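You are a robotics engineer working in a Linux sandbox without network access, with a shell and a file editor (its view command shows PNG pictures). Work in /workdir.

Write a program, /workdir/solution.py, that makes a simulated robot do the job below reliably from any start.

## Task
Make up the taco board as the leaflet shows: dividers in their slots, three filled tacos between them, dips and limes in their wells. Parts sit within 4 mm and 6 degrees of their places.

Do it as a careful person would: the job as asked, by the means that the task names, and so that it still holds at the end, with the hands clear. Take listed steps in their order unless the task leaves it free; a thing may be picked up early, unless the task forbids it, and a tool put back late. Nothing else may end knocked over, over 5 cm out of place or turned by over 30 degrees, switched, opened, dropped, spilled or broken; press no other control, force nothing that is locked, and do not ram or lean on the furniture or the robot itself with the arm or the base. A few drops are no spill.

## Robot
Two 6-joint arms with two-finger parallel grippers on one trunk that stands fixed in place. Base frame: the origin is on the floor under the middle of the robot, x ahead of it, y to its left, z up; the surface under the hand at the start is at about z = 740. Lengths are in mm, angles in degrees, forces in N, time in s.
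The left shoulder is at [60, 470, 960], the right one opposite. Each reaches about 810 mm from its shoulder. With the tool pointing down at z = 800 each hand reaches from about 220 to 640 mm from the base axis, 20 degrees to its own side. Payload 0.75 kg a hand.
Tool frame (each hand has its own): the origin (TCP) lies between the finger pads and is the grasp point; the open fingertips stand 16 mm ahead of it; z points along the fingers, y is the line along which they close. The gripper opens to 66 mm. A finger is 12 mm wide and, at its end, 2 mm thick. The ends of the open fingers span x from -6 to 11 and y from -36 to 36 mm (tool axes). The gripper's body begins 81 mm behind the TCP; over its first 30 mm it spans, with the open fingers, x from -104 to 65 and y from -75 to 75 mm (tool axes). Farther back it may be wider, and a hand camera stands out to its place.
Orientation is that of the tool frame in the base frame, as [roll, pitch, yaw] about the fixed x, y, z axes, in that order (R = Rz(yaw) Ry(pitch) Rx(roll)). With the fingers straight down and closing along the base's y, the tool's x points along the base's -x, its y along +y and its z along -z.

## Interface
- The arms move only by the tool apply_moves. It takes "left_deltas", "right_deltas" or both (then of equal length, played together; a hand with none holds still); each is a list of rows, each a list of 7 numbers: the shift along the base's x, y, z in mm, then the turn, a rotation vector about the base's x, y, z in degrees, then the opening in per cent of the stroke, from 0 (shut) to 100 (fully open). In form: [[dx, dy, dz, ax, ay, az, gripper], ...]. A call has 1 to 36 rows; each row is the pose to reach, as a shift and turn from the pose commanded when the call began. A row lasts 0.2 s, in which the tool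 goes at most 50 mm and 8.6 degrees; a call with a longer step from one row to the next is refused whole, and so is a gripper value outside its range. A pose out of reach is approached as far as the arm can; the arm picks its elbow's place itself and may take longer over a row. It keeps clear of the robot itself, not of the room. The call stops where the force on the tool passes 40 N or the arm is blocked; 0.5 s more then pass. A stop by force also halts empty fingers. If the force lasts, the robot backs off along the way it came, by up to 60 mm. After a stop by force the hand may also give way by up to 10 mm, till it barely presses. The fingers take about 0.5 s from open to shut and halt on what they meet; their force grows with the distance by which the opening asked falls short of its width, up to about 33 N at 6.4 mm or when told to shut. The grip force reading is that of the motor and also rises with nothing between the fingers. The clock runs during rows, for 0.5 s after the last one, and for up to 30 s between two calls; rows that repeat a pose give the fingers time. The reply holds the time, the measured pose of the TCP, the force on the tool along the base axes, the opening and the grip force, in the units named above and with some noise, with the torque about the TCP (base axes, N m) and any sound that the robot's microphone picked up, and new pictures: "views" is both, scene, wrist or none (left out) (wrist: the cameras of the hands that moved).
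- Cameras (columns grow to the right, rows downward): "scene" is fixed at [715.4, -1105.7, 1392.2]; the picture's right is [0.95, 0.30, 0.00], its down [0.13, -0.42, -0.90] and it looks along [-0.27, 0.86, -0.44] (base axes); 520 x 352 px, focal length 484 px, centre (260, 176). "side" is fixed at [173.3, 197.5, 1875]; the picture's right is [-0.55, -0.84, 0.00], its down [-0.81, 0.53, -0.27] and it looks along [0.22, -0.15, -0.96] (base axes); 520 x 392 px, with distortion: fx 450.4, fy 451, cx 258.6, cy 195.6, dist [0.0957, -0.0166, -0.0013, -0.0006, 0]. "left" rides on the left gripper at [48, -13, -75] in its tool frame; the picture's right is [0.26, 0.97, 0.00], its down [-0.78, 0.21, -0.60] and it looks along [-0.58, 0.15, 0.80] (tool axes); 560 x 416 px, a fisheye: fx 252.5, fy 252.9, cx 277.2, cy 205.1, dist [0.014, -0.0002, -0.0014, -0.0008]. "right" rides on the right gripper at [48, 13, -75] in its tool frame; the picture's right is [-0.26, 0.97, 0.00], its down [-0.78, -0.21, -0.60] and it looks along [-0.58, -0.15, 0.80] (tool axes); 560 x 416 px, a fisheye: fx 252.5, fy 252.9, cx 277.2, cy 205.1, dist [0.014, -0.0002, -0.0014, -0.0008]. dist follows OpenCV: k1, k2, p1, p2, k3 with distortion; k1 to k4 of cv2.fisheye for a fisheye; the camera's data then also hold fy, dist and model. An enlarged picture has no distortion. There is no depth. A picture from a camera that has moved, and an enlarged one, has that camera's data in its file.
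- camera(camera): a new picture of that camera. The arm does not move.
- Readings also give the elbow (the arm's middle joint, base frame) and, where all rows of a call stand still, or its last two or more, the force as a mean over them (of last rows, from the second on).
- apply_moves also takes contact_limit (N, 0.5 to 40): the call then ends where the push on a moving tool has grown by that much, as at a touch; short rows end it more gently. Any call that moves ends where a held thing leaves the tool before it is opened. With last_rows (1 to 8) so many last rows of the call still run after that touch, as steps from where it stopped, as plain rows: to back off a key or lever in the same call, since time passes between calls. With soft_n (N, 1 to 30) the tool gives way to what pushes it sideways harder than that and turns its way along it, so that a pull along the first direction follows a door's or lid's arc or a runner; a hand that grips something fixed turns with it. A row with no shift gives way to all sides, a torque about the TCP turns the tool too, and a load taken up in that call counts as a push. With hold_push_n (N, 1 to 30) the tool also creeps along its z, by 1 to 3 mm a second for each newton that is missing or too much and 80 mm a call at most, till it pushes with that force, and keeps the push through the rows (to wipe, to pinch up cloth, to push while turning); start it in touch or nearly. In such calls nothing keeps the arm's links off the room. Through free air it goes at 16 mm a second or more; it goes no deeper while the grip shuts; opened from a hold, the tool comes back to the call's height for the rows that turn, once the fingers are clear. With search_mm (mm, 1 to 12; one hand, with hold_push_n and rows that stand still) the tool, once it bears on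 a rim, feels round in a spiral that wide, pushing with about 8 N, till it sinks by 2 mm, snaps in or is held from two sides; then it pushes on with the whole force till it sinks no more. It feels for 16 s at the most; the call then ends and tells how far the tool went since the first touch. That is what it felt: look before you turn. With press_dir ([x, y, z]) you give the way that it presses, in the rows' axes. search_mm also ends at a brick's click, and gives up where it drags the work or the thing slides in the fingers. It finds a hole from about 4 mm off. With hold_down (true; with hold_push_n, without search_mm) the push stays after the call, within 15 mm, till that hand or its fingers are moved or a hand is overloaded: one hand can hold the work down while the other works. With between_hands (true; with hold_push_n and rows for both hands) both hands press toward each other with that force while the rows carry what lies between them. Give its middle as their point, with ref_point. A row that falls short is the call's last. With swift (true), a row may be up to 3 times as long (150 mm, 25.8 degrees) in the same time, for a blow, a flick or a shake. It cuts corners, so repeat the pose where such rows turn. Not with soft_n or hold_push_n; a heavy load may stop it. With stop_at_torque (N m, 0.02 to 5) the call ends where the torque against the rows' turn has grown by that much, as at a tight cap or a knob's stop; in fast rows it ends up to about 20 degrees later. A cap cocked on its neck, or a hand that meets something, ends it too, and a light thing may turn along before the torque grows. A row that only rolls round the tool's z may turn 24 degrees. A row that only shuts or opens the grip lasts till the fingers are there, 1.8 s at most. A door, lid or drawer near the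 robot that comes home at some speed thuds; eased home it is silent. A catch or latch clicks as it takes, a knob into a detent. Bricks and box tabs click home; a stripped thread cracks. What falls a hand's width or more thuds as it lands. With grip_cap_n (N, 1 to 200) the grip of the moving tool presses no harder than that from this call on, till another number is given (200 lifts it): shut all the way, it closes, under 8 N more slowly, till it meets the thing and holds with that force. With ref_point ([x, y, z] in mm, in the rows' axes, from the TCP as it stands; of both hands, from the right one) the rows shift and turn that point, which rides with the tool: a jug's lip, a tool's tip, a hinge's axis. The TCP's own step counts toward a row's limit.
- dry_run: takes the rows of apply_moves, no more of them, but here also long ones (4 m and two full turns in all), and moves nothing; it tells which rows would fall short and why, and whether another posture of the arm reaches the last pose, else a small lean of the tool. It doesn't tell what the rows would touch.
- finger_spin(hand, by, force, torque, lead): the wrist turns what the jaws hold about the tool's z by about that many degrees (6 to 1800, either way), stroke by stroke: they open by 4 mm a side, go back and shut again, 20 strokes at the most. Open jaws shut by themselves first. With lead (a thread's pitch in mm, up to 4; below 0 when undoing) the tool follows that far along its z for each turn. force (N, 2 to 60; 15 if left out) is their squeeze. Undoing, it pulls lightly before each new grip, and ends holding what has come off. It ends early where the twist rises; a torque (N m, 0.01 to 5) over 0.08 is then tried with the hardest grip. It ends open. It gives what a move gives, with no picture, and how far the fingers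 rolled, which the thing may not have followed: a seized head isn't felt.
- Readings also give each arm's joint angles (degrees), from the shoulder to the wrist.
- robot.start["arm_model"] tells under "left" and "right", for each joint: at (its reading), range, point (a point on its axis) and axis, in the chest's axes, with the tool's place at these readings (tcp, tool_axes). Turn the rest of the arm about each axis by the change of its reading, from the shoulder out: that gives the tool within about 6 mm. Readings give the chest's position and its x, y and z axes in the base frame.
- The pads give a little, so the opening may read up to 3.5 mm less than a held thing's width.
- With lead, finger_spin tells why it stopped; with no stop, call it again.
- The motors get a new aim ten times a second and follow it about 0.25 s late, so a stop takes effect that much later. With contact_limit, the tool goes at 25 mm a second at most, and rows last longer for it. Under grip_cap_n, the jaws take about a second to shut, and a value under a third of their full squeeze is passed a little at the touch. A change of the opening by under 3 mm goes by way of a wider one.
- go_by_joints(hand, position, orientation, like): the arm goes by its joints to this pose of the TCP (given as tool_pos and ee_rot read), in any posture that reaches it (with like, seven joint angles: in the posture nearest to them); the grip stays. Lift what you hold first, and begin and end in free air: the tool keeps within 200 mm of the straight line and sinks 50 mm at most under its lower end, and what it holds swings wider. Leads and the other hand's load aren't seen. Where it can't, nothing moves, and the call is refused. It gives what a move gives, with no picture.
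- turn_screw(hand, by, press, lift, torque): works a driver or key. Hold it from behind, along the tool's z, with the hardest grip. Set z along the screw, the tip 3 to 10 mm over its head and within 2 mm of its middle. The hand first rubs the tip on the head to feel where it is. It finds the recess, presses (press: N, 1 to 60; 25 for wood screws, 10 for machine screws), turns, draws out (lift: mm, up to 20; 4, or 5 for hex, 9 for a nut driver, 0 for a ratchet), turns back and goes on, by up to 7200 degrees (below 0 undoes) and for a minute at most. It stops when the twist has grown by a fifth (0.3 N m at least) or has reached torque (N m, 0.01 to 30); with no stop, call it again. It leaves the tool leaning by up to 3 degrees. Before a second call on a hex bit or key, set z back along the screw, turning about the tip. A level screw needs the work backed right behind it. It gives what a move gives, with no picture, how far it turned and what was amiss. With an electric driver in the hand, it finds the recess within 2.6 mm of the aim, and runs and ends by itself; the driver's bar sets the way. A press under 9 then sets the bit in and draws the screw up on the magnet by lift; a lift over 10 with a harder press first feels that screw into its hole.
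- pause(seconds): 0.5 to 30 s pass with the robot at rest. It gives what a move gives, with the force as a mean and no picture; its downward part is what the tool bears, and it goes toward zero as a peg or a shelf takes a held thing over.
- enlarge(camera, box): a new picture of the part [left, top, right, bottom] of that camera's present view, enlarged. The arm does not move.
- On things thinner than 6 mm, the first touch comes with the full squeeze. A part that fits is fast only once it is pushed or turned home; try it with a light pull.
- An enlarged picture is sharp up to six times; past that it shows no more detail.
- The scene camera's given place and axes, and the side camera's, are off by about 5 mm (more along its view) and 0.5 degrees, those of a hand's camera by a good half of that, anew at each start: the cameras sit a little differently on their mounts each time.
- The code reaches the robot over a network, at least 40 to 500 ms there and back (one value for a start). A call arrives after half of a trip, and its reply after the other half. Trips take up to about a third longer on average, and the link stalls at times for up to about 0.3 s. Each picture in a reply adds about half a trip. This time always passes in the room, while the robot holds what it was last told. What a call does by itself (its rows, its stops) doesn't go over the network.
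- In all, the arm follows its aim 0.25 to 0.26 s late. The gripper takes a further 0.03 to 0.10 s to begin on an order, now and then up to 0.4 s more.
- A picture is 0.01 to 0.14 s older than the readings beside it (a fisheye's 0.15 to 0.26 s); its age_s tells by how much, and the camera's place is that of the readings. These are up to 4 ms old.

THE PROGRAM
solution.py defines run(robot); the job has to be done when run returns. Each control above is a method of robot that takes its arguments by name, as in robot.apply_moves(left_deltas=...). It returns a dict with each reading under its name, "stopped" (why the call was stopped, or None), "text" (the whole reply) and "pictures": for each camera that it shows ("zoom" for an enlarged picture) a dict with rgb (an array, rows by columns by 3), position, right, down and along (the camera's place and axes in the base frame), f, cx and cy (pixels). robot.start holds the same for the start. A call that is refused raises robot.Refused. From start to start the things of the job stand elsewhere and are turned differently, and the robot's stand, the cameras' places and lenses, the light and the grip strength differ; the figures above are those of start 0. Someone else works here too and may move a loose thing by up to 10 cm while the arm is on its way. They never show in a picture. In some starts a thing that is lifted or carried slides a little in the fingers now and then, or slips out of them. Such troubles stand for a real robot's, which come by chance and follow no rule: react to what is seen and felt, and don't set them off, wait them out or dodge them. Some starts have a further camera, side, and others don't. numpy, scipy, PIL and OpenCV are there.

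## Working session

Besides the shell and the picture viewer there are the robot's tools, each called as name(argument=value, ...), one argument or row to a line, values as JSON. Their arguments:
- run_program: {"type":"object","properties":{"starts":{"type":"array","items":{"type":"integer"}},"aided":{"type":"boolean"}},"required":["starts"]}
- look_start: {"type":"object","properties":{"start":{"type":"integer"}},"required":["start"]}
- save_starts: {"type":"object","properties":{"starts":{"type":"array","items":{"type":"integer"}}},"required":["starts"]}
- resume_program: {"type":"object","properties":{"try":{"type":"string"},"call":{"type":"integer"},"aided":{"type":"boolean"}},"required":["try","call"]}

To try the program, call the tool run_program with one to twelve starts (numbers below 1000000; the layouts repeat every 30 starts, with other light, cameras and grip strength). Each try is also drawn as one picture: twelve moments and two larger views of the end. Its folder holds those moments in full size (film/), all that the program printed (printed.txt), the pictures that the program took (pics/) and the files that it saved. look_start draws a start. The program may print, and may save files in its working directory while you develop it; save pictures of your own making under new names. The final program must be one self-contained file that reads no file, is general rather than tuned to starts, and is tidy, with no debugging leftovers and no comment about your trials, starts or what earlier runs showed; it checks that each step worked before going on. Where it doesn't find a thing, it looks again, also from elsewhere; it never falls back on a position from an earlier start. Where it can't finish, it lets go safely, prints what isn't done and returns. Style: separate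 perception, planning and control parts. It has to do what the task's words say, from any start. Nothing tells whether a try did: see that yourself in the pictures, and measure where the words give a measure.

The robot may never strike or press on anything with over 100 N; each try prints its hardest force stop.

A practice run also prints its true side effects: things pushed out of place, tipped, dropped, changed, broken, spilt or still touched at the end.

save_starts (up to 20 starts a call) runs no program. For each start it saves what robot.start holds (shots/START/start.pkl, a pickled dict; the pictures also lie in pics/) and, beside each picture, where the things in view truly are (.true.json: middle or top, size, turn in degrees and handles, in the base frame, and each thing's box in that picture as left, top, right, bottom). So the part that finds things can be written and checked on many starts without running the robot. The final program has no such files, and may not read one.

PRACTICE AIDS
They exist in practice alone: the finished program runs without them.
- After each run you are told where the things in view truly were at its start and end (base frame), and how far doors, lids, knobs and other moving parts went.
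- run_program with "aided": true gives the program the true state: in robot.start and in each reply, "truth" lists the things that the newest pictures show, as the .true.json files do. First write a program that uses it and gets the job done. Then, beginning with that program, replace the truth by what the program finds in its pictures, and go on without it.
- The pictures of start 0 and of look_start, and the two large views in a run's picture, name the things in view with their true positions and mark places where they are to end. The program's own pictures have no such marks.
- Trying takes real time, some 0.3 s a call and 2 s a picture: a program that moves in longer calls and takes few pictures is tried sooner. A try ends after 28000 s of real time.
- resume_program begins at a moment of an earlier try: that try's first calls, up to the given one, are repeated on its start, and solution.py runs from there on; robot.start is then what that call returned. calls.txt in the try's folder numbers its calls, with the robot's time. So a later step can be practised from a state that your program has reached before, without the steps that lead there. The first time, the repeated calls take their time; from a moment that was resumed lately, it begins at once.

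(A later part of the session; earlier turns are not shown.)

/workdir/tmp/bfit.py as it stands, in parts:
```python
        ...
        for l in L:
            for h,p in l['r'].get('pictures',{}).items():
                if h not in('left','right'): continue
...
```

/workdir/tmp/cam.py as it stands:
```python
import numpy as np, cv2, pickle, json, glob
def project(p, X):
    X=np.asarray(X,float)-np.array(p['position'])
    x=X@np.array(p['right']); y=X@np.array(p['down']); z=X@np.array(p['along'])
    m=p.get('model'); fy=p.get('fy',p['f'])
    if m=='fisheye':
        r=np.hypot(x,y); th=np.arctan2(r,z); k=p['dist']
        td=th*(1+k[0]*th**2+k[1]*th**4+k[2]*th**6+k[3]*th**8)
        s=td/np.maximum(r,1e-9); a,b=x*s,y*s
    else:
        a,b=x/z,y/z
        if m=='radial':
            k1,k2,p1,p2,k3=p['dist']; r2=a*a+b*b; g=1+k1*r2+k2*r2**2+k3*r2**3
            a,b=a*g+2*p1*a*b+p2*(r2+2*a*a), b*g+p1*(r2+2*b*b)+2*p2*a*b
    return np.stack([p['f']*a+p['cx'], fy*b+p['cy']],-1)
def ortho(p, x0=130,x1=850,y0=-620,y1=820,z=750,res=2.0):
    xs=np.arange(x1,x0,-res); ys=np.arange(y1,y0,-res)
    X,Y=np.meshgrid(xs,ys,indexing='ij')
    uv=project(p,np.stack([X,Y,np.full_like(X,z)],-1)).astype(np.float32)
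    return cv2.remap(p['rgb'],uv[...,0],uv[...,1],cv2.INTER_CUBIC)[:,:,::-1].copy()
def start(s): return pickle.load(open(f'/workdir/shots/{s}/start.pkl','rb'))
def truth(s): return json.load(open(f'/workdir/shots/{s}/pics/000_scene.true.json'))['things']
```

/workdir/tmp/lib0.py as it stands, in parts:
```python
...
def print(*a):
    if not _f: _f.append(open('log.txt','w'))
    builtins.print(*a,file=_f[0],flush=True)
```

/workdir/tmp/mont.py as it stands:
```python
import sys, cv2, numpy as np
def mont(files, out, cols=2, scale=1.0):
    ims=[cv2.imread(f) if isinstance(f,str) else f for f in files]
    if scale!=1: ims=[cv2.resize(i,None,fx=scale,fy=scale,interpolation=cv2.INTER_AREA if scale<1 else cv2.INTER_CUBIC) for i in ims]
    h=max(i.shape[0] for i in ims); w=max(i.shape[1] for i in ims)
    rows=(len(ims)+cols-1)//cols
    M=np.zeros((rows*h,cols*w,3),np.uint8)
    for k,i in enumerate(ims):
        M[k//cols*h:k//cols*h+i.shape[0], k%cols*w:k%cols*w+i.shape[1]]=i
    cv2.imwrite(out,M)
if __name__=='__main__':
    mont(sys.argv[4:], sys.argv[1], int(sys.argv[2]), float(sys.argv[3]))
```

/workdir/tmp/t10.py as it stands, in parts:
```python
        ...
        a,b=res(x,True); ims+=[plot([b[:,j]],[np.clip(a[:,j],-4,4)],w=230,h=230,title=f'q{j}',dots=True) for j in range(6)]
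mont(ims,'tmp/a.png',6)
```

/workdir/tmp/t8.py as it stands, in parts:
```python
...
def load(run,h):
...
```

View /workdir/tmp/b.png

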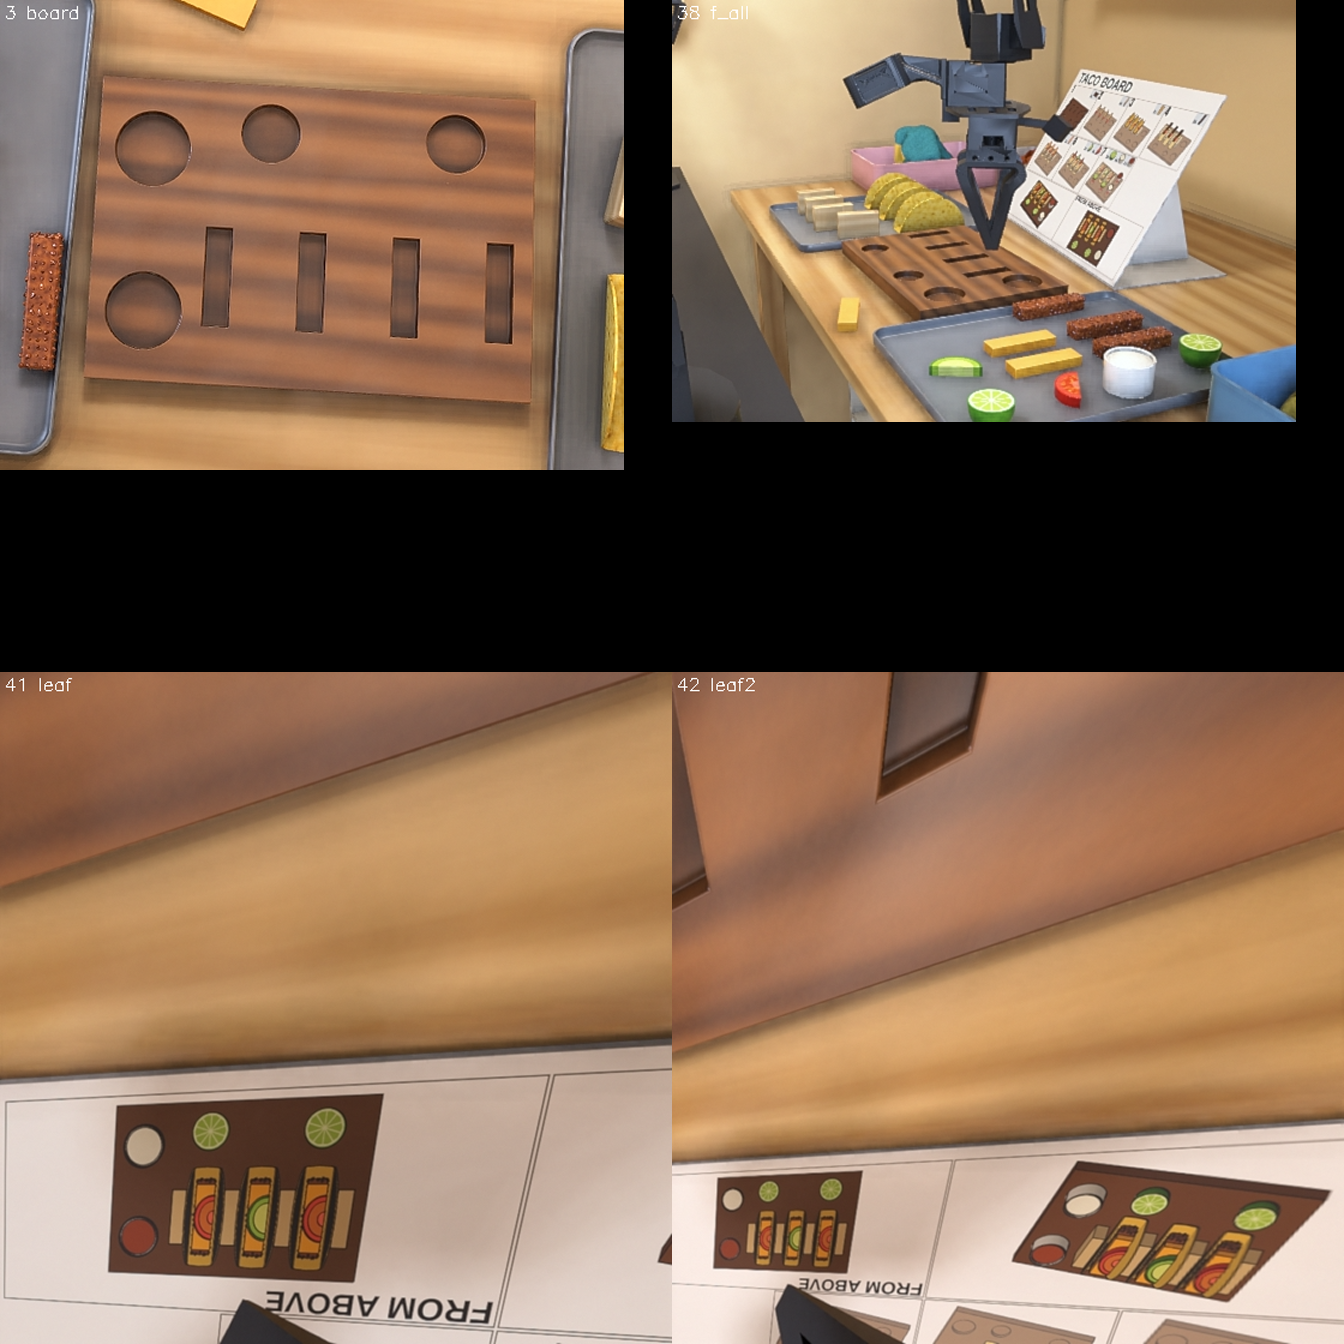

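```bash
cd /workdir; python3 - <<'E'
import sys; sys.path.insert(0,'tmp')
from cam import *
from mont import mont
ims=[]
for s in range(30):
    st=start(s); i=ortho(st['pictures']['side'],100,1000,-800,950,745,4.4); cv2.putText(i,str(s),(3,15),0,0.5,(255,255,255),1); ims.append(i)
    t=truth(s)
mont(ims,'tmp/a.png',5,1)
print(set(tuple(x['name'] for x in truth(s)) for s in range(30)).__len__())
print([ (s,[round(v) for v in start(s)['pictures']['scene']['position']]) for s in range(30)])
E
```

```text
1
[(0, [715, -1106, 1392]), (1, [111, -859, 1157]), (2, [33, -821, 1340]), (3, [602, -874, 1144]), (4, [270, -724, 1263]), (5, [-10, -800, 1290]), (6, [-336, -439, 1218]), (7, [642, -914, 1119]), (8, [262, -1361, 1228]), (9, [909, -734, 1323]), (10, [489, -897, 1228]), (11, [168, -914, 1176]), (12, [892, -726, 1320]), (13, [171, -917, 1154]), (14, [39, -869, 1141]), (15, [144, -917, 1249]), (16, [665, -874, 1262]), (17, [3, -829, 1214]), (18, [50, -822, 1300]), (19, [262, -904, 1246]), (20, [146, -816, 1084]), (21, [99, -860, 1120]), (22, [38, -806, 1179]), (23, [664, -825, 1167]), (24, [73, -787, 1235]), (25, [80, -880, 1132]), (26, [-391, -1401, 1446]), (27, [159, -850, 1114]), (28, [771, -1206, 1168]), (29, [94, -837, 1174])]
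```

View /workdir/tmp/a.png

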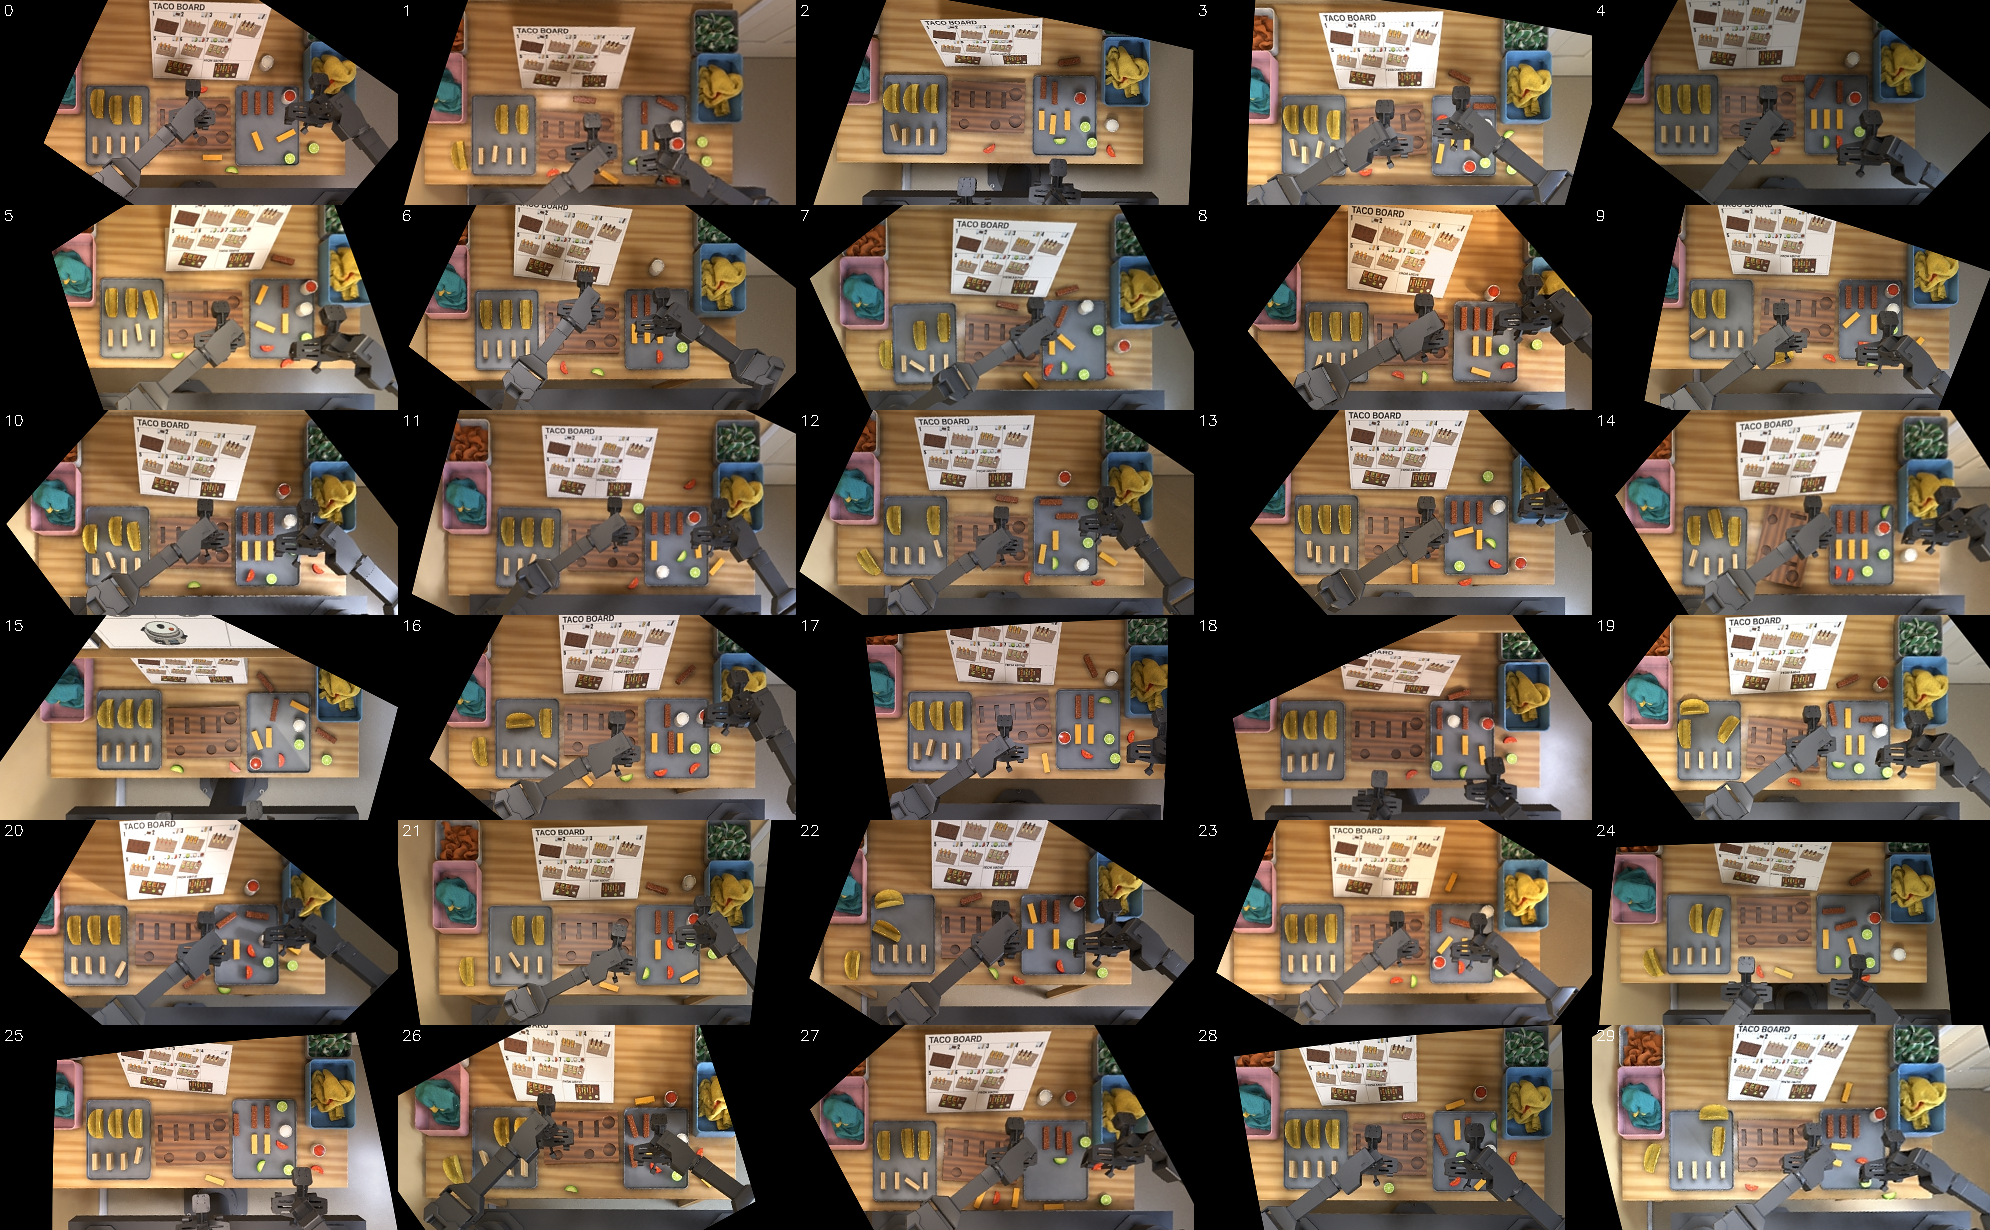

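```bash
cd /workdir; df -h . | tail -1; python3 tmp/t6.py 2>&1 | sed -n 3,12p; python3 - <<'E'
import pickle,numpy as np,cv2,sys
sys.path.insert(0,'tmp')
from mont import mont
L=pickle.load(open('runs/005_start3/log.pkl','rb'))
ims=[]
for l in L:
    p=l['r'].get('pictures',{}).get('left')
    if p is not None: print(l['n'],l['r']['left_opening'],end='; '); ims.append((l['r']['left_opening'],p['rgb'][:,:,::-1]))
p=L[0]['r']['pictures']['left']; print({k:v for k,v in p.items() if k!='rgb'})
seen={}
for o,i in ims: seen[round(o/10)]=i
mont(list(seen.values()),'tmp/a.png',2,1.3)
E
ls runs/005_start3 runs/005_start3/pics | head -20
```

```text
/dev/vda        252G  1.8G   80G   3% /
['q', 'm', 'mr', 'b', 'fl']
t0 r q [-1.1 -0.5 -0.9  1.3 -1.2  4.3] m [ 3.7 -2.2 -7.2] mr [ 0.1 -0.   0. ] b [-10.3   4.    0. ] fl [0.4 0.7 0.1]
t0 l q [-0.8 -1.2  1.   0.9  0.2 -0.6] m [-1.  -1.2 -2.8] mr [0.  0.1 0. ] b [ 6.4  1.7 -2.1] fl [ 0.7 -0.4  0.2]
t3 r q [ 0.9  0.4 -0.5 -3.1  1.1  0.5] m [-1.   6.   1.3] mr [ 0.4 -0.4 -0. ] b [7.8 0.8 0.3] fl [ 0.2  0.3 -0.2]
t3 l q [ 1.2  0.2 -0.4 -3.5 -0.5  0.7] m [-1.3 -2.2 -1.3] mr [-0.2  0.1  0. ] b [-7.5  1.4 -4.4] fl [-0.  -0.7  0.4]
t8 r q [-0.2  0.2 -0.7 -0.4  1.1 -0.3] m [-0.3  0.1 -1. ] mr [-0.1 -0.1 -0. ] b [ 0.7  2.3 -1. ] fl [ 0.1  0.3 -0.1]
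t8 l q [ 0.1 -1.6  1.  -0.6  0.1  1.2] m [ 0.6  0.9 -2.2] mr [-0.  -0.4  0. ] b [ 2.6  0.9 -6.9] fl [ 0.6 -0.5 -0.1]
10 r q [-0.2 -1.4  0.1 -0.8 -0.7  0.5] m [ 3.2  0.9 -7.2] mr [-0.1 -0.2  0. ] b [-6.   5.7 -6.5] fl [0.6 0.1 0.1]
10 l q [ 0.2 -1.1  0.2 -2.3 -1.9  1.7] m [-4.4  1.6 -1.8] mr [ 0.2 -0.2  0. ] b [-3.3  2.7 -7.8] fl [ 0.3  0.  -0. ]
   rms [0.49 0.34 0.42 0.16 0.24 0.14]
0 66.0; 2 66.0; 3 66.0; 4 66.0; 5 66.0; 6 66.0; 7 66.0; 8 66.0; 9 66.0; 10 66.0; 63 39.9; 64 20.0; 65 0.0; {'position': array([ 231. ,   66.5, 1160.9]), 'right': array([-0.2537,  0.9672,  0.0119]), 'down': array([0.7796, 0.1972, 0.5944]), 'along': array([ 0.5726,  0.1601, -0.8041]), 'f': 252.5, 'cx': 277.2, 'cy': 205.1, 'fy': 252.9, 'dist': array([ 0.014 , -0.0002, -0.0014, -0.0008]), 'model': 'fisheye', 'age_s': 0.212}
runs/005_start3:
calls.txt
film
film.png
log.pkl
pics
printed.txt
solution.py

runs/005_start3/pics:
000_left.json
000_left.png
000_right.json
000_right.png
000_scene.json
000_scene.png
000_side.json
000_side.png
002_left.json
002_left.png
```

View /workdir/tmp/a.png

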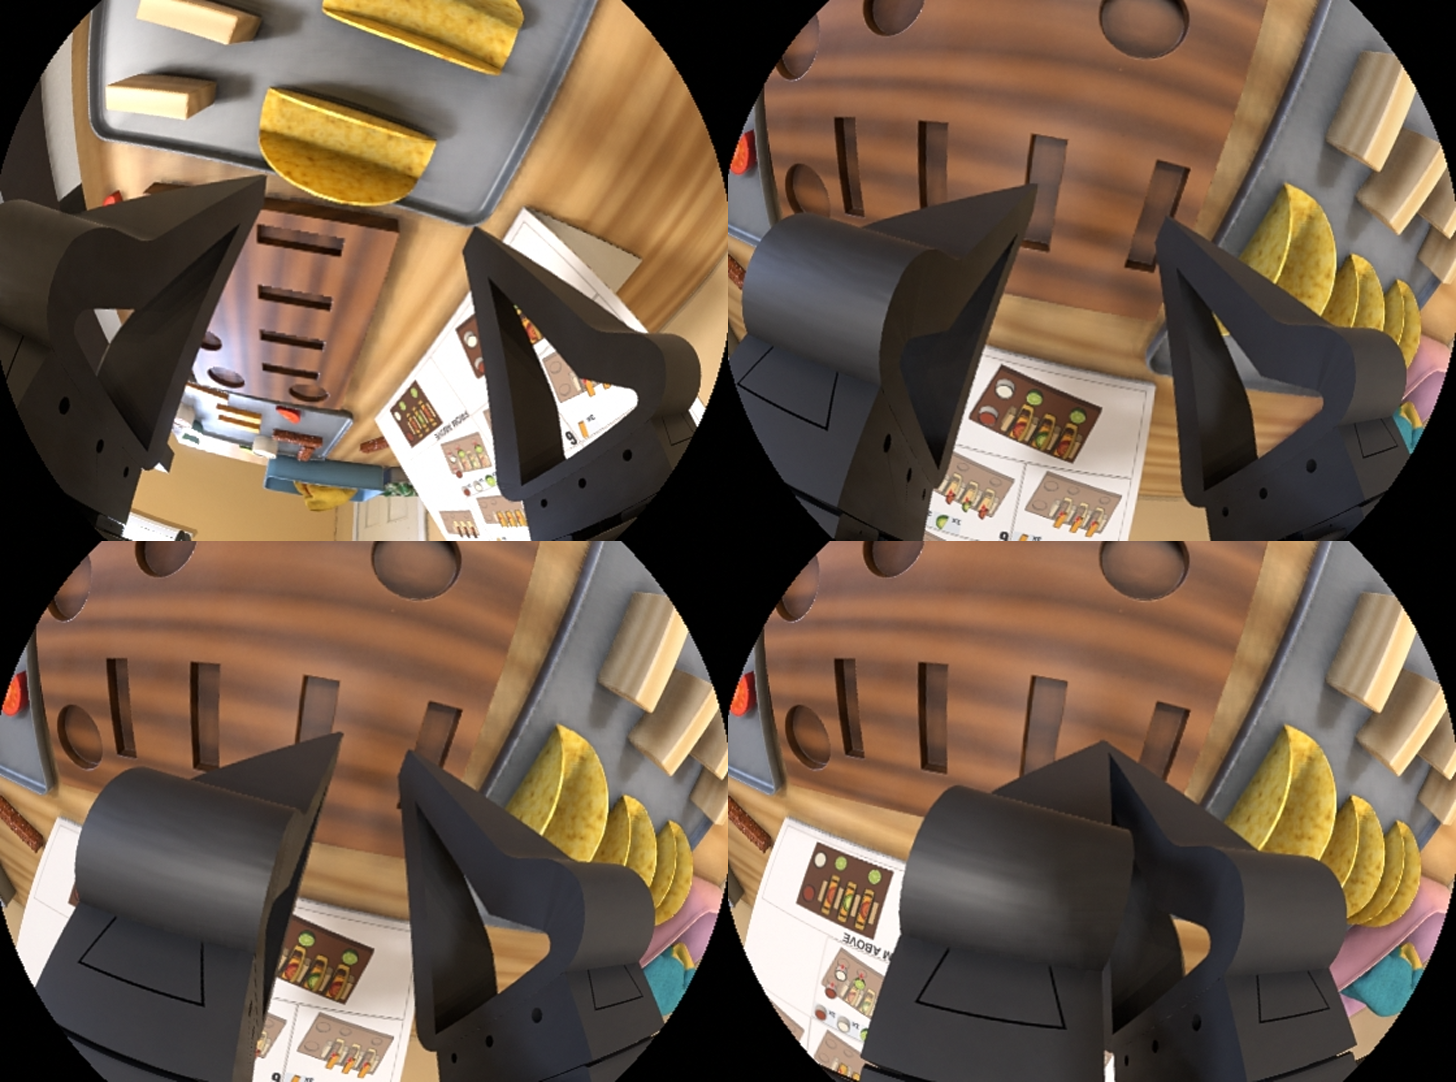

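```bash
mkdir -p /workdir/src && cd /workdir && cat > src/a_geometry.py <<'E'
"""Make up the taco board as the leaflet shows.

Parts of this file: geometry, models of the things and the arms, perception,
planning, control, and the job itself.  Lengths are in mm and angles in degrees;
a pose is a 4 x 4 matrix in the robot's base frame.
"""
import itertools
from dataclasses import dataclass, field

import cv2
import numpy as np
from scipy.spatial import ConvexHull
from scipy.spatial.transform import Rotation

# =============================================================================
# Geometry
# =============================================================================

X, Y, Z = range(3)
inv = np.linalg.inv
norm = np.linalg.norm


def shift(x=0.0, y=0.0, z=0.0):
    offset = np.stack(np.broadcast_arrays(x, y, z), -1)
    pose = np.tile(np.eye(4), offset.shape[:-1] + (1, 1))
    pose[..., :3, 3] = offset
    return pose


def turn(axis, degrees):
    angle, i, j = np.radians(degrees), (axis + 1) % 3, (axis + 2) % 3
    pose = np.tile(np.eye(4), np.shape(angle) + (1, 1))
    pose[..., i, i] = pose[..., j, j] = np.cos(angle)
    pose[..., j, i], pose[..., i, j] = np.sin(angle), -np.sin(angle)
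    return pose


def apply(pose, points):
    return points @ np.swapaxes(pose[..., :3, :3], -1, -2) + pose[..., None, :3, 3]


def origin(pose):
    return pose[..., :3, 3]


def heading(pose):
    return np.degrees(np.arctan2(pose[..., 1, 0], pose[..., 0, 0]))


def unit(vectors):
    return vectors / np.maximum(norm(vectors, axis=-1, keepdims=True), 1e-9)


def wrap(degrees, period=360.0):
    return (degrees + period / 2) % period - period / 2


def nudged(pose, step):
    """The pose shifted by step[:3] and turned by step[3:], both in its own axes."""
    change = shift(*step[:3])
    change[:3, :3] = Rotation.from_rotvec(step[3:], degrees=True).as_matrix()
    return pose @ change


def step_between(start, end):
    """The step that nudges one pose into the other."""
    change = inv(start) @ end
    rotation = Rotation.from_matrix(change[..., :3, :3]).as_rotvec(degrees=True)
    return np.concatenate([origin(change), rotation], -1)


def grid(*axes):
    return np.stack(np.meshgrid(*axes, indexing="ij"), -1).reshape(-1, len(axes)).astype(float)


E
cat > src/c_arm.py <<'E'
# =============================================================================
# Model of an arm
# =============================================================================

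# The hand frame lies between the fingertips: z points back to the wrist, x away
# from the hand's camera, y along the closing line.
TOOL_TO_HAND = shift(z=16.0) @ turn(Y, 180.0)
UPPER_ARM, FOREARM, HAND_LENGTH = 305.9, 300.0, 215.7
STROKE = 66.0

# How far an arm may differ from its readings: joint zeros, sag of three joints,
# place of the shoulder, place and turn of the hand's camera.
ERROR_SPREAD = np.array([2.5] * 6 + [0.5, 0.5, 0.3] + [6.0] * 3 + [3.5] * 3 + [0.3] * 3)


class ArmModel:
    """Kinematics of one arm, as read from its motors and as it truly stands."""

    def __init__(self, side, start):
        self.side = side
        self.sign = 1 if side == "left" else -1
        self.shoulder = np.array([60.0, 470.0 * self.sign, 960.0])
        self.errors = np.zeros(len(ERROR_SPREAD))
        picture = start["pictures"][side]
        camera = shift(*picture["position"])
        camera[:3, :3] = Rotation.from_matrix(
            np.transpose([picture["right"], picture["down"], picture["along"]])).as_matrix()
        self.nominal_mount = inv(self.read_pose(start)) @ camera

    def read_pose(self, reply):
        tool = shift(*reply[self.side + "_tool_pos"])
        tool[:3, :3] = Rotation.from_euler("xyz", reply[self.side + "_ee_rot"], degrees=True).as_matrix()
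        return tool @ TOOL_TO_HAND

    def forward(self, joints):
        q = np.moveaxis(joints, -1, 0)
        return (shift(*self.shoulder) @ turn(Z, q[0]) @ turn(Y, q[1]) @ shift(z=UPPER_ARM)
                @ turn(Y, q[2]) @ shift(z=FOREARM) @ turn(Z, q[3]) @ turn(Y, q[4]) @ turn(Z, q[5])
                @ shift(z=HAND_LENGTH) @ turn(Y, 180.0))

    def inverse(self, pose):
        x, y, z = np.moveaxis(origin(pose) + HAND_LENGTH * pose[..., :3, Z] - self.shoulder, -1, 0)
        bend = (x * x + y * y + z * z - UPPER_ARM ** 2 - FOREARM ** 2) / (2 * UPPER_ARM * FOREARM)
        elbow = np.arccos(np.clip(bend, -1, 1))
        lift = np.arctan2(np.hypot(x, y), z) - np.arctan2(FOREARM * np.sin(elbow), UPPER_ARM + FOREARM * np.cos(elbow))
        swing = np.arctan2(y, x)
        wrist = turn(Y, -np.degrees(lift + elbow)) @ turn(Z, -np.degrees(swing)) @ pose @ turn(Y, 180.0)
        return np.degrees(np.stack([swing, lift, elbow,
                                    np.arctan2(wrist[..., 1, 2], wrist[..., 0, 2]),
                                    np.arccos(np.clip(wrist[..., 2, 2], -1, 1)),
                                    np.arctan2(wrist[..., 2, 1], -wrist[..., 2, 0])], -1))

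    @staticmethod
    def joint_errors(joints, errors):
        q = np.radians(np.moveaxis(joints, -1, 0))
        upper, fore = np.sin(q[1]), np.sin(q[1] + q[2])
        hand = fore * np.cos(q[3]) * np.cos(q[4]) + np.cos(q[1] + q[2]) * np.sin(q[4])
        none = np.zeros_like(upper)
        return errors[:6] + np.stack([none, errors[6] * (upper + 0.6 * fore), errors[7] * fore,
                                      none, errors[8] * hand, none], -1)

    def hand(self, joints, errors=None):
        """True pose of the hand at these joint readings."""
        errors = self.errors if errors is None else errors
        return shift(*errors[9:12]) @ self.forward(joints + self.joint_errors(joints, errors))

    def mount(self, errors=None):
        """True pose of the camera in the hand frame."""
        return nudged(self.nominal_mount, (self.errors if errors is None else errors)[12:])

    def camera(self, joints, errors=None):
        return self.hand(joints, errors) @ self.mount(errors)

    def joints_for(self, pose):
        """Joint readings at which the hand truly has this pose."""
        true = self.inverse(shift(*-self.errors[9:12]) @ pose)
        return true - self.joint_errors(true - self.errors[:6], self.errors)

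    def slack(self, pose):
        """Degrees left to the nearest joint limit, stretched elbow or straight wrist."""
        joints = self.joints_for(pose)
        low = np.array([-80.0, -40.0, 15.0, -110.0, 10.0, -168.0])
        high = np.array([80.0, 80.0, 163.0, 110.0, 120.0, 168.0])
        return np.minimum(joints - low, high - joints).min(-1)


E
cat tmp/t10.py | head -60; python3 - <<'E'
import pickle
L=pickle.load(open('/workdir/runs/007_start25/log.pkl','rb'))
for l in L:
    if l['r'].get('stopped') or l['name']=='dry_run': print(l['n'],l['r']['text'][:900]); print()
print(L[5]['r']['text'])
print(L[0]['r']['arm_model']['left'])
E
```

```text
import sys; sys.path.insert(0,'tmp')
from t8 import *; from plot import plot; from mont import mont
ims=[]
for run in('2','4','25'):
  for h in('left','right'):
    q0,q1,c0,c1,J,W=load(run,h); Ji=np.linalg.inv(J); Rs=np.array([fk(h,q)[1] for q in q1])
    st=pickle.load(open(f'shots/{run}/start.pkl','rb'))
    s1,s2=np.sin(q1[:,1]),np.sin(q1[:,1]+q1[:,2])
    def res(x,raw=False):
        off=np.einsum('nij,nj->ni',Ji,np.c_[np.tile(x[12:15]/1000,(len(J),1)),Rs@np.radians(x[15:18])])
        f=x[:6]+0*q0; g=x[6:12]+0*q0; f[:,1]+=x[18]*(s1-.6); g[:,1]+=x[19]*(s1-.6); g[:,2]+=x[20]*(s2-.9)
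        c=c1+off+np.radians(g); q=np.clip(q0,c-np.radians(f),c+np.radians(f))
        if raw: return np.degrees(q0-c),np.degrees(q1-c)
        return np.r_[(np.einsum('nij,nj->ni',J,q-q1)*[1000,1000,500,150,150,150]).ravel(),x[6:12]]
    o=least_squares(res,np.r_[.15,1.3,.5,.1,.2,.1,np.zeros(15)],loss='soft_l1')
    x=o.x; print(run,h,'f',x[:6],'g',x[6:12],'off',x[12:18],x[18:],'rms',o.fun[:-6].reshape(-1,6).std(0)*[1,1,2,.38,.38,.38],st[h+'_ee_rot'])
    if run in('2','25') and h=='left':
        a,b=res(x,True); ims+=[plot([b[:,j]],[np.clip(a[:,j],-4,4)],w=230,h=230,title=f'q{j}',dots=True) for j in range(6)]
mont(ims,'tmp/a.png',6)
time: 10.7
left_tool_pos: [443.1, 199.4, 875.5]
left_ee_rot: [-179.2, 0.6, 179.8]
left_contact_force: [1.3, -1.9, 3.7]
left_wrist_torque: [0.17, 0.16, -0.02]
left_opening: 65.9
left_grip_force: 0.1
left_joint angles: [35.1, 27.7, 0.0, 86.5, 0.3, 64.9, 34.7]
left_elbow: [218.1, 359.2, 1196.3]
right_tool_pos: [442.6, -204.5, 869.9]
right_ee_rot: [179.8, 0.4, -179.8]
right_contact_force: [-0.6, -0.8, 3.3]
right_wrist_torque: [-0.16, 0.18, 0.04]
right_opening: 66.0
right_grip_force: 0.2
right_joint angles: [34.7, 27.8, 0.0, 87.4, 0.0, 64.3, 34.5]
right_elbow: [216.0, -359.1, 1199.7]
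left joints allow a turn about the tool's z of: [210.0, -140.0]
right joints allow a turn about the tool's z of: [140.0, -210.0]
chest position: [-0.0, -0.1, 960.0]
chest axes: [[1.0, 0.0, 0.0], [0.0, 1.0, 0.0], [0.0, 0.0, 1.0]]
{'at': [61.79, 27.66, 0.0, 47.11, 0.03, 105.97, 61.79], 'range': [[-175.0, 175.0], [-104.0, 70.0], [0.0, 0.0], [2.0, 178.0], [-175.0, 175.0], [-105.0, 126.0], [-175.0, 175.0]], 'point': [[60.0, 470.0, -48.1], [60.0, 470.0, 0.0], [60.0, 470.0, 0.0], [150.8, 300.8, 238.1], [242.0, 130.7, 290.6], [287.6, 45.7, 316.9], [286.9, 46.9, 212.1]], 'axis': [[0.0, 0.0, -1.0], [0.8812, 0.4727, 0.0], [0.0, 0.0, 0.0], [0.8812, 0.4727, 0.0], [-0.4561, 0.8503, -0.2627], [0.8813, 0.4726, -0.0005], [0.0065, -0.0111, 0.9999]], 'slides': [False, False, False, False, False, False, False], 'tcp': [286.4, 47.9, 117.1], 'tool_axes': [[-1.0, -0.0006, 0.0057], [-0.0006, 0.9999, 0.0111], [-0.0057, 0.0111, -0.9999]]}
```

```bash
cd /workdir && cat > tmp/des.py <<'E'
import pickle,sys
exec(open('src/a_geometry.py').read()); exec(open('src/c_arm.py').read())
np.set_printoptions(precision=2,suppress=True,linewidth=200)
def vantage(arm, target, aside=0.0, back=60.0, height=1200.0, spin=0.0):
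    offset = target[:2] - arm.shoulder[:2]
    bearing = np.degrees(np.arctan2(offset[1], offset[0])) + aside*arm.sign
    radius = np.clip(norm(offset) - back, 200.0, np.sqrt(585.0 ** 2 - (height - arm.shoulder[Z]) ** 2))
    wrist = origin(shift(*arm.shoulder[:2], height) @ turn(Z, bearing) @ shift(radius))
    up = unit(wrist - target)
    left = unit(np.cross(up, turn(Z, bearing)[:3, X]))
    pose = shift(*wrist)
    pose[:3, :3] = np.transpose([np.cross(left, up), left, up])
    return pose @ turn(Z, spin*arm.sign) @ shift(z=-HAND_LENGTH)
sets={'A':[(0,60,1200,0),(18,120,1130,60),(-15,120,1130,-60),(0,280,1100,0),(0,0,1130,120)],
'B':[(0,60,1220,30),(22,130,1100,110),(-16,130,1100,-70),(0,300,1060,20),(0,0,1100,-110),(5,20,1080,50)],
'C':[(0,60,1220,30),(22,130,1100,110),(-16,130,1100,-70),(0,300,1060,20),(0,0,1100,-110)]}
for s in (0,2,3,20):
  st=pickle.load(open(f'shots/{s}/start.pkl','rb'))
  import json; b=np.array(json.load(open(f'shots/{s}/pics/000_scene.true.json'))['things'][0]['centre'])+[0,0,12]
  for side in('left','right'):
    a=ArmModel(side,st)
    for nm,S in sets.items():
        n=len(ERROR_SPREAD); Hs=np.eye(n+3); Hs[n:,n:]*=1e-4; sl=[]
        for v in S:
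            P=vantage(a,b,*v); q=a.joints_for(P); sl.append((round(a.slack(P)),*origin(P).round()))
            def f(x): return step_between(inv(a.camera(q))@shift(*b), inv(a.camera(q,x[:n]*ERROR_SPREAD))@shift(*b)@shift(x[n],x[n+1])@turn(Z,x[n+2]))/[.4,.4,.4,.2,.2,.12]
            J=np.array([f(e*1e-3)/1e-3 for e in np.eye(n+3)]).T; Hs+=J.T@J
        C=inv(Hs); print(s,side[0],nm,(np.sqrt(np.diag(C))[:n]*ERROR_SPREAD)[[1,2,3,4,5,11,12,13,14]], np.array(sl).astype(int).tolist() if nm=='B' and s==3 else '')
E
python3 tmp/des.py
```

```text
0 l A [0.5  0.48 0.06 0.19 0.37 2.18 0.53 0.85 1.08] 
0 l B [0.36 0.35 0.05 0.14 0.35 1.66 0.45 0.6  0.89] 
0 l C [0.44 0.36 0.05 0.14 0.35 1.91 0.53 0.74 0.94] 
0 r A [0.53 0.5  0.06 0.16 0.35 2.6  0.52 0.73 1.03] 
0 r B [0.4  0.38 0.04 0.13 0.34 2.05 0.45 0.6  0.87] 
0 r C [0.52 0.43 0.05 0.13 0.34 2.52 0.56 0.71 0.89] 
2 l A [0.46 0.49 0.06 0.17 0.36 2.29 0.52 0.78 1.07] 
2 l B [0.32 0.37 0.04 0.13 0.34 1.73 0.44 0.58 0.89] 
2 l C [0.42 0.39 0.04 0.14 0.34 2.02 0.52 0.7  0.92] 
2 r A [0.56 0.56 0.06 0.17 0.35 2.82 0.54 0.82 1.21] 
2 r B [0.43 0.43 0.05 0.12 0.33 2.22 0.47 0.66 0.96] 
2 r C [0.52 0.5  0.05 0.13 0.34 2.73 0.59 0.76 0.98] 
3 l A [0.53 0.49 0.06 0.2  0.37 2.16 0.53 0.93 1.1 ] 
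3 l B [0.38 0.35 0.05 0.15 0.35 1.63 0.45 0.63 0.91] [[34, 391, 124, 1006], [43, 410, 198, 918], [18, 337, 115, 910], [-9, 312, 207, 909], [34, 413, 101, 884], [37, 418, 116, 867]]
3 l C [0.46 0.36 0.05 0.15 0.35 1.89 0.53 0.79 0.97] 
3 r A [0.53 0.5  0.06 0.16 0.36 2.57 0.52 0.74 1.03] 
3 r B [0.39 0.38 0.04 0.13 0.34 2.   0.45 0.6  0.89] [[15, 370, 32, 1015], [27, 454, -23, 930], [6, 319, 78, 918], [-2, 336, -24, 909], [15, 392, 67, 894], [15, 409, 61, 877]]
3 r C [0.5  0.42 0.05 0.13 0.34 2.41 0.55 0.72 0.91] 
20 l A [0.54 0.49 0.06 0.21 0.37 2.14 0.53 0.96 1.11] 
20 l B [0.39 0.35 0.05 0.15 0.35 1.63 0.45 0.64 0.92] 
20 l C [0.47 0.36 0.05 0.15 0.35 1.88 0.53 0.82 1.  ] 
20 r A [0.63 0.64 0.07 0.17 0.34 3.11 0.55 0.9  1.33] 
20 r B [0.47 0.47 0.05 0.13 0.33 2.36 0.48 0.72 1.06] 
20 r C [0.55 0.59 0.05 0.13 0.33 2.97 0.61 0.82 1.08] 
```

```bash
cd /workdir && cat > src/f_control.py <<'E'
# =============================================================================
# Control
# =============================================================================

class Drive:
    """Moves one arm along paths of true hand poses, making up for sag and joint friction.

    A joint stands still until its order lies beyond a certain play, so each order
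    leads its joint by that play; what is left over is learnt from the readings.
    """

    ROW_SHIFT, ROW_TURN, MOST_ROWS = 48.0, 8.3, 36

    def __init__(self, robot, model):
        self.robot, self.model, self.side = robot, model, model.side
        self.grip = 100.0
        self.sense = np.zeros(6)
        self.bias = np.zeros((2, 6))
        self._read(robot.start)
        self.order = self.joints - self._sag(self.joints)

    @property
    def pose(self):
        return self.model.hand(self.joints)

    @staticmethod
    def _sag(joints):
        upper, fore = np.sin(np.radians([joints[1], joints[1] + joints[2]]))
        return np.array([0.08, 0.42 + 1.3 * upper, 1.15 * fore - 0.705, 0.0, 0.05, 0.0])

    @staticmethod
    def _play(joints):
        return np.array([0.18, 0.76 + 0.6 * np.sin(np.radians(joints[1])), 0.49, 0.17, 0.24, 0.22])

    def _order_for(self, joints):
        bias = np.where(self.sense > 0, self.bias[1], self.bias[0])
        return joints - self._sag(joints) + self.sense * self._play(joints) + bias

    def _read(self, reply):
        self.joints = self.model.inverse(self.model.read_pose(reply))
        self.opening = reply[self.side + "_opening"]
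        self.stopped = reply.get("stopped")
        self.picture = (reply.get("pictures") or {}).get(self.side)

    def _orders_along(self, legs):
        orders, joints = [], self.joints
        for leg in legs:
            for index, aim in enumerate(self.model.joints_for(leg)):
                sense = np.where(abs(aim - joints) > 0.004, np.sign(aim - joints), self.sense)
                reverses = np.any(sense != self.sense)
                self.sense = sense
                if reverses and index == 0:
                    orders.append(self._order_for(joints))
                joints = aim
                orders.append(self._order_for(joints))
        return orders, joints

    def _send(self, orders, look, options):
        rows = [self.order]
        for order in orders:
            step = step_between(self.model.forward(rows[-1]), self.model.forward(order))
            pieces = int(max(norm(step[:3]) / self.ROW_SHIFT, norm(step[3:]) / self.ROW_TURN)) + 1
            rows.extend(np.linspace(rows[-1], order, pieces + (pieces > 2) + 1)[1:])
        for first in range(1, len(rows), self.MOST_ROWS):
            batch = np.array(rows[first:first + self.MOST_ROWS])
            start, poses = self.model.forward(self.order), self.model.forward(batch)
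            turns = Rotation.from_matrix(poses[:, :3, :3] @ start[:3, :3].T).as_rotvec(degrees=True)
            deltas = np.column_stack([origin(poses) - origin(start), turns, np.full(len(batch), self.grip)])
            views = "wrist" if look and first + self.MOST_ROWS >= len(rows) else "none"
            self._read(self.robot.apply_moves(**{self.side + "_deltas": deltas.tolist()}, views=views, **options))
            self.order = batch[-1]
            if self.stopped:
                self.order, self.sense = self.joints, np.zeros(6)
                return

    def follow(self, *legs, opening=None, look=False, free=True):
        """Go along the legs; free says that the hand is to end without touching anything."""
        if opening is not None:
            self.grip = 100.0 * min(opening / STROKE, 1.0)
        orders, aim = self._orders_along(legs)
        self._send(orders + orders[-1:] * (2 if look else 1), look, {})
        miss = self.joints - aim
        if free and not self.stopped and abs(miss).max() < 1.0:
            own = np.stack([self.sense <= 0, self.sense > 0])
            self.bias = np.clip(self.bias - np.where(own, 0.7, 0.3) * miss, -0.8, 0.8)

    def set_fingers(self, opening, force=None, rows=3):
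        self.grip = 100.0 * min(opening / STROKE, 1.0)
        self._send([self.order] * rows, False, {} if force is None else {"grip_cap_n": force})


E
cat > tmp/paths.py <<'E'
def eased(length, speed):
    """Fractions of a way, one for each row, that start and end gently."""
    rows = max(2, int(np.ceil(1.5 * length / speed)))
    time = np.arange(1, rows + 1) / rows
    return time * time * (3 - 2 * time)


def straight(start, end, speed=14.0):
    step = step_between(start, end)
    return np.array([nudged(start, part * step) for part in eased(max(norm(step[:3]), 4 * norm(step[3:])), speed)])


def swing(arm, start, end, speed=45.0):
    first, last = arm.joints_for(start), arm.joints_for(end)
    coarse = arm.hand(np.linspace(first, last, 9))
    steps = step_between(coarse[:-1], coarse[1:])
    parts = eased(8 * max(norm(steps[:, :3], axis=1).max(), 5.6 * norm(steps[:, 3:], axis=1).max()), speed)
    return arm.hand(first + parts[:, None] * (last - first))


def vantage(arm, target, aside=0.0, back=60.0, height=1200.0, spin=0.0):
    offset = target[:2] - arm.shoulder[:2]
    bearing = np.degrees(np.arctan2(offset[1], offset[0])) + aside*arm.sign
    radius = np.clip(norm(offset) - back, 200.0, np.sqrt(585.0 ** 2 - (height - arm.shoulder[Z]) ** 2))
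    wrist = origin(shift(*arm.shoulder[:2], height) @ turn(Z, bearing) @ shift(radius))
    up = unit(wrist - target)
    left = unit(np.cross(up, turn(Z, bearing)[:3, X]))
    pose = shift(*wrist)
    pose[:3, :3] = np.transpose([np.cross(left, up), left, up])
    return pose @ turn(Z, spin*arm.sign) @ shift(z=-HAND_LENGTH)
E
cat > tmp/collect.py <<'E'
import pickle
def run(robot):
    log=[]; out=open('log.txt','w'); np.set_printoptions(precision=2,suppress=True,linewidth=200)
    D={s:Drive(robot,ArmModel(s,robot.start)) for s in('left','right')}
    b=np.array(robot.start['truth'][0]['centre'])+[0,0,12]
    def go(d,P,tag,look=True,**k):
        d.follow(swing(d.model,d.pose,P),look=look,**k)
        print(tag,d.side,origin(P),step_between(P,d.pose),d.bias.ravel(),d.stopped,file=out,flush=True)
        if d.picture: log.append(dict(tag=tag,side=d.side,joints=d.joints,opening=d.opening,picture=d.picture))
    park=lambda d:go(d,shift(300,470*d.model.sign,980),'park',False)
    park(D['right'])
    for side,targets in(('left',[(290,60,30),(620,130,25),(520,330,15),(310,330,20),(330,600,-20),(540,560,-10)]),('right',[(290,-80,30),(500,-150,25),(720,-230,15),(520,-400,5),(320,-400,10)])):
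        d=D[side]
        for v in [(0,60,1220,30),(22,130,1120,110),(0,230,1090,20),(-12,130,1120,-70),(0,0,1120,-110)]:
            go(d,vantage(d.model,b,*v),'cal')
        for x,y,s in targets:
            go(d,vantage(d.model,np.array([x,y,750.]),0,0,1220,s),'sur')
        go(d,vantage(d.model,b,0,150,1120,20),'half',opening=22)
        go(d,shift(300,470*d.model.sign,980),'park',False,opening=66)
    st={k:v for k,v in robot.start.items()}
    pickle.dump((st,log),open('log.pkl','wb'))
E
cat src/a_geometry.py src/c_arm.py tmp/paths.py src/f_control.py tmp/collect.py > solution.py
```

```text
(no output)
```

run_program(
  starts=[60,62],
  aided=true,
)

```text
start 60: the program ran to its end; ended at 110 s after 26 calls; force stops 0; side effects: none; picture: runs/008_start60/film.png
truly, at the start (base frame, mm): taco board middle [451.0, 94.0, 752.0], turned -89.0 degrees; taco divider middle [359.0, 518.0, 766.0], turned -90.0 degrees; taco divider middle [359.0, 458.0, 766.0], turned -90.0 degrees; taco divider middle [359.0, 398.0, 766.0], turned -90.0 degrees; taco divider middle [359.0, 338.0, 766.0], turned -90.0 degrees; stand-up shell middle [546.0, 505.0, 774.0], turned 86.0 degrees; taco meat portion middle [547.0, -128.0, 754.0], turned -90.0 degrees; cheese stick middle [310.0, 12.0, 746.0], turned 180.0 degrees; tomato slice middle [608.0, 63.0, 746.0], turned 175.0 degrees; stand-up shell middle [519.0, 428.0, 774.0], turned -90.0 degrees; taco meat portion middle [547.0, -184.0, 754.0], turned -90.0 degrees; cheese stick middle [381.0, -184.0, 750.0], turned 111.0 degrees; avocado slice middle [258.0, -74.0, 746.0], turned -9.0 degrees; stand-up shell middle [519.0, 343.0, 774.0], turned -90.0 degrees; taco meat portion middle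 [547.0, -240.0, 754.0], turned -90.0 degrees; cheese stick middle [406.0, -309.0, 750.0], turned 27.0 degrees
truly, at the end (base frame, mm): taco board middle [451.0, 94.0, 752.0], turned -89.0 degrees; taco divider middle [359.0, 518.0, 766.0], turned -90.0 degrees; taco divider middle [359.0, 458.0, 766.0], turned -90.0 degrees; taco divider middle [359.0, 398.0, 766.0], turned -90.0 degrees; taco divider middle [359.0, 338.0, 766.0], turned -90.0 degrees; stand-up shell middle [546.0, 505.0, 774.0], turned 86.0 degrees; taco meat portion middle [547.0, -128.0, 754.0], turned -90.0 degrees; cheese stick middle [310.0, 12.0, 746.0], turned 180.0 degrees; tomato slice middle [608.0, 63.0, 746.0], turned 175.0 degrees; stand-up shell middle [519.0, 428.0, 774.0], turned -90.0 degrees; taco meat portion middle [547.0, -184.0, 754.0], turned -90.0 degrees; cheese stick middle [381.0, -184.0, 750.0], turned 111.0 degrees; avocado slice middle [258.0, -74.0, 746.0], turned -9.0 degrees; stand-up shell middle [519.0, 343.0, 774.0], turned -90.0 degrees; taco meat portion middle [547.0, -240.0, 754.0], turned -90.0 degrees; cheese stick middle [406.0, -309.0, 750.0], turned 27.0 degrees

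start 62: the program ran to its end; ended at 109 s after 26 calls; force stops 0; side effects: none; picture: runs/008_start62/film.png
truly, at the start (base frame, mm): taco board middle [535.0, 106.0, 752.0], turned -91.0 degrees; taco divider middle [427.0, 501.0, 766.0], turned -74.0 degrees; taco divider middle [409.0, 458.0, 766.0], turned -90.0 degrees; taco divider middle [409.0, 398.0, 766.0], turned -90.0 degrees; taco divider middle [409.0, 338.0, 766.0], turned -90.0 degrees; stand-up shell middle [569.0, 513.0, 774.0], turned -90.0 degrees; taco meat portion middle [621.0, -135.0, 754.0], turned -92.0 degrees; cheese stick middle [479.0, -128.0, 750.0], turned -90.0 degrees; tomato slice middle [347.0, 98.0, 746.0], turned -149.0 degrees; stand-up shell middle [569.0, 428.0, 774.0], turned -90.0 degrees; taco meat portion middle [597.0, -184.0, 754.0], turned -90.0 degrees; cheese stick middle [460.0, -177.0, 750.0], turned 86.0 degrees; avocado slice middle [386.0, -209.0, 750.0], turned -176.0 degrees; stand-up shell middle [569.0, 343.0, 774.0], turned -90.0 degrees; taco meat portion middle [735.0, -248.0, 750.0], turned -172.0 degrees; cheese stick middle [479.0, -240.0, 750.0], turned -90.0 degrees
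truly, at the end (base frame, mm): taco board middle [535.0, 106.0, 752.0], turned -91.0 degrees; taco divider middle [427.0, 501.0, 766.0], turned -74.0 degrees; taco divider middle [409.0, 458.0, 766.0], turned -90.0 degrees; taco divider middle [409.0, 398.0, 766.0], turned -90.0 degrees; taco divider middle [409.0, 338.0, 766.0], turned -90.0 degrees; stand-up shell middle [569.0, 513.0, 774.0], turned -90.0 degrees; taco meat portion middle [621.0, -135.0, 754.0], turned -92.0 degrees; cheese stick middle [479.0, -128.0, 750.0], turned -90.0 degrees; tomato slice middle [347.0, 98.0, 746.0], turned -149.0 degrees; stand-up shell middle [569.0, 428.0, 774.0], turned -90.0 degrees; taco meat portion middle [597.0, -184.0, 754.0], turned -90.0 degrees; cheese stick middle [460.0, -177.0, 750.0], turned 86.0 degrees; avocado slice middle [386.0, -209.0, 750.0], turned -176.0 degrees; stand-up shell middle [569.0, 343.0, 774.0], turned -90.0 degrees; taco meat portion middle [735.0, -248.0, 750.0], turned -172.0 degrees; cheese stick middle [479.0, -240.0, 750.0], turned -90.0 degrees
```

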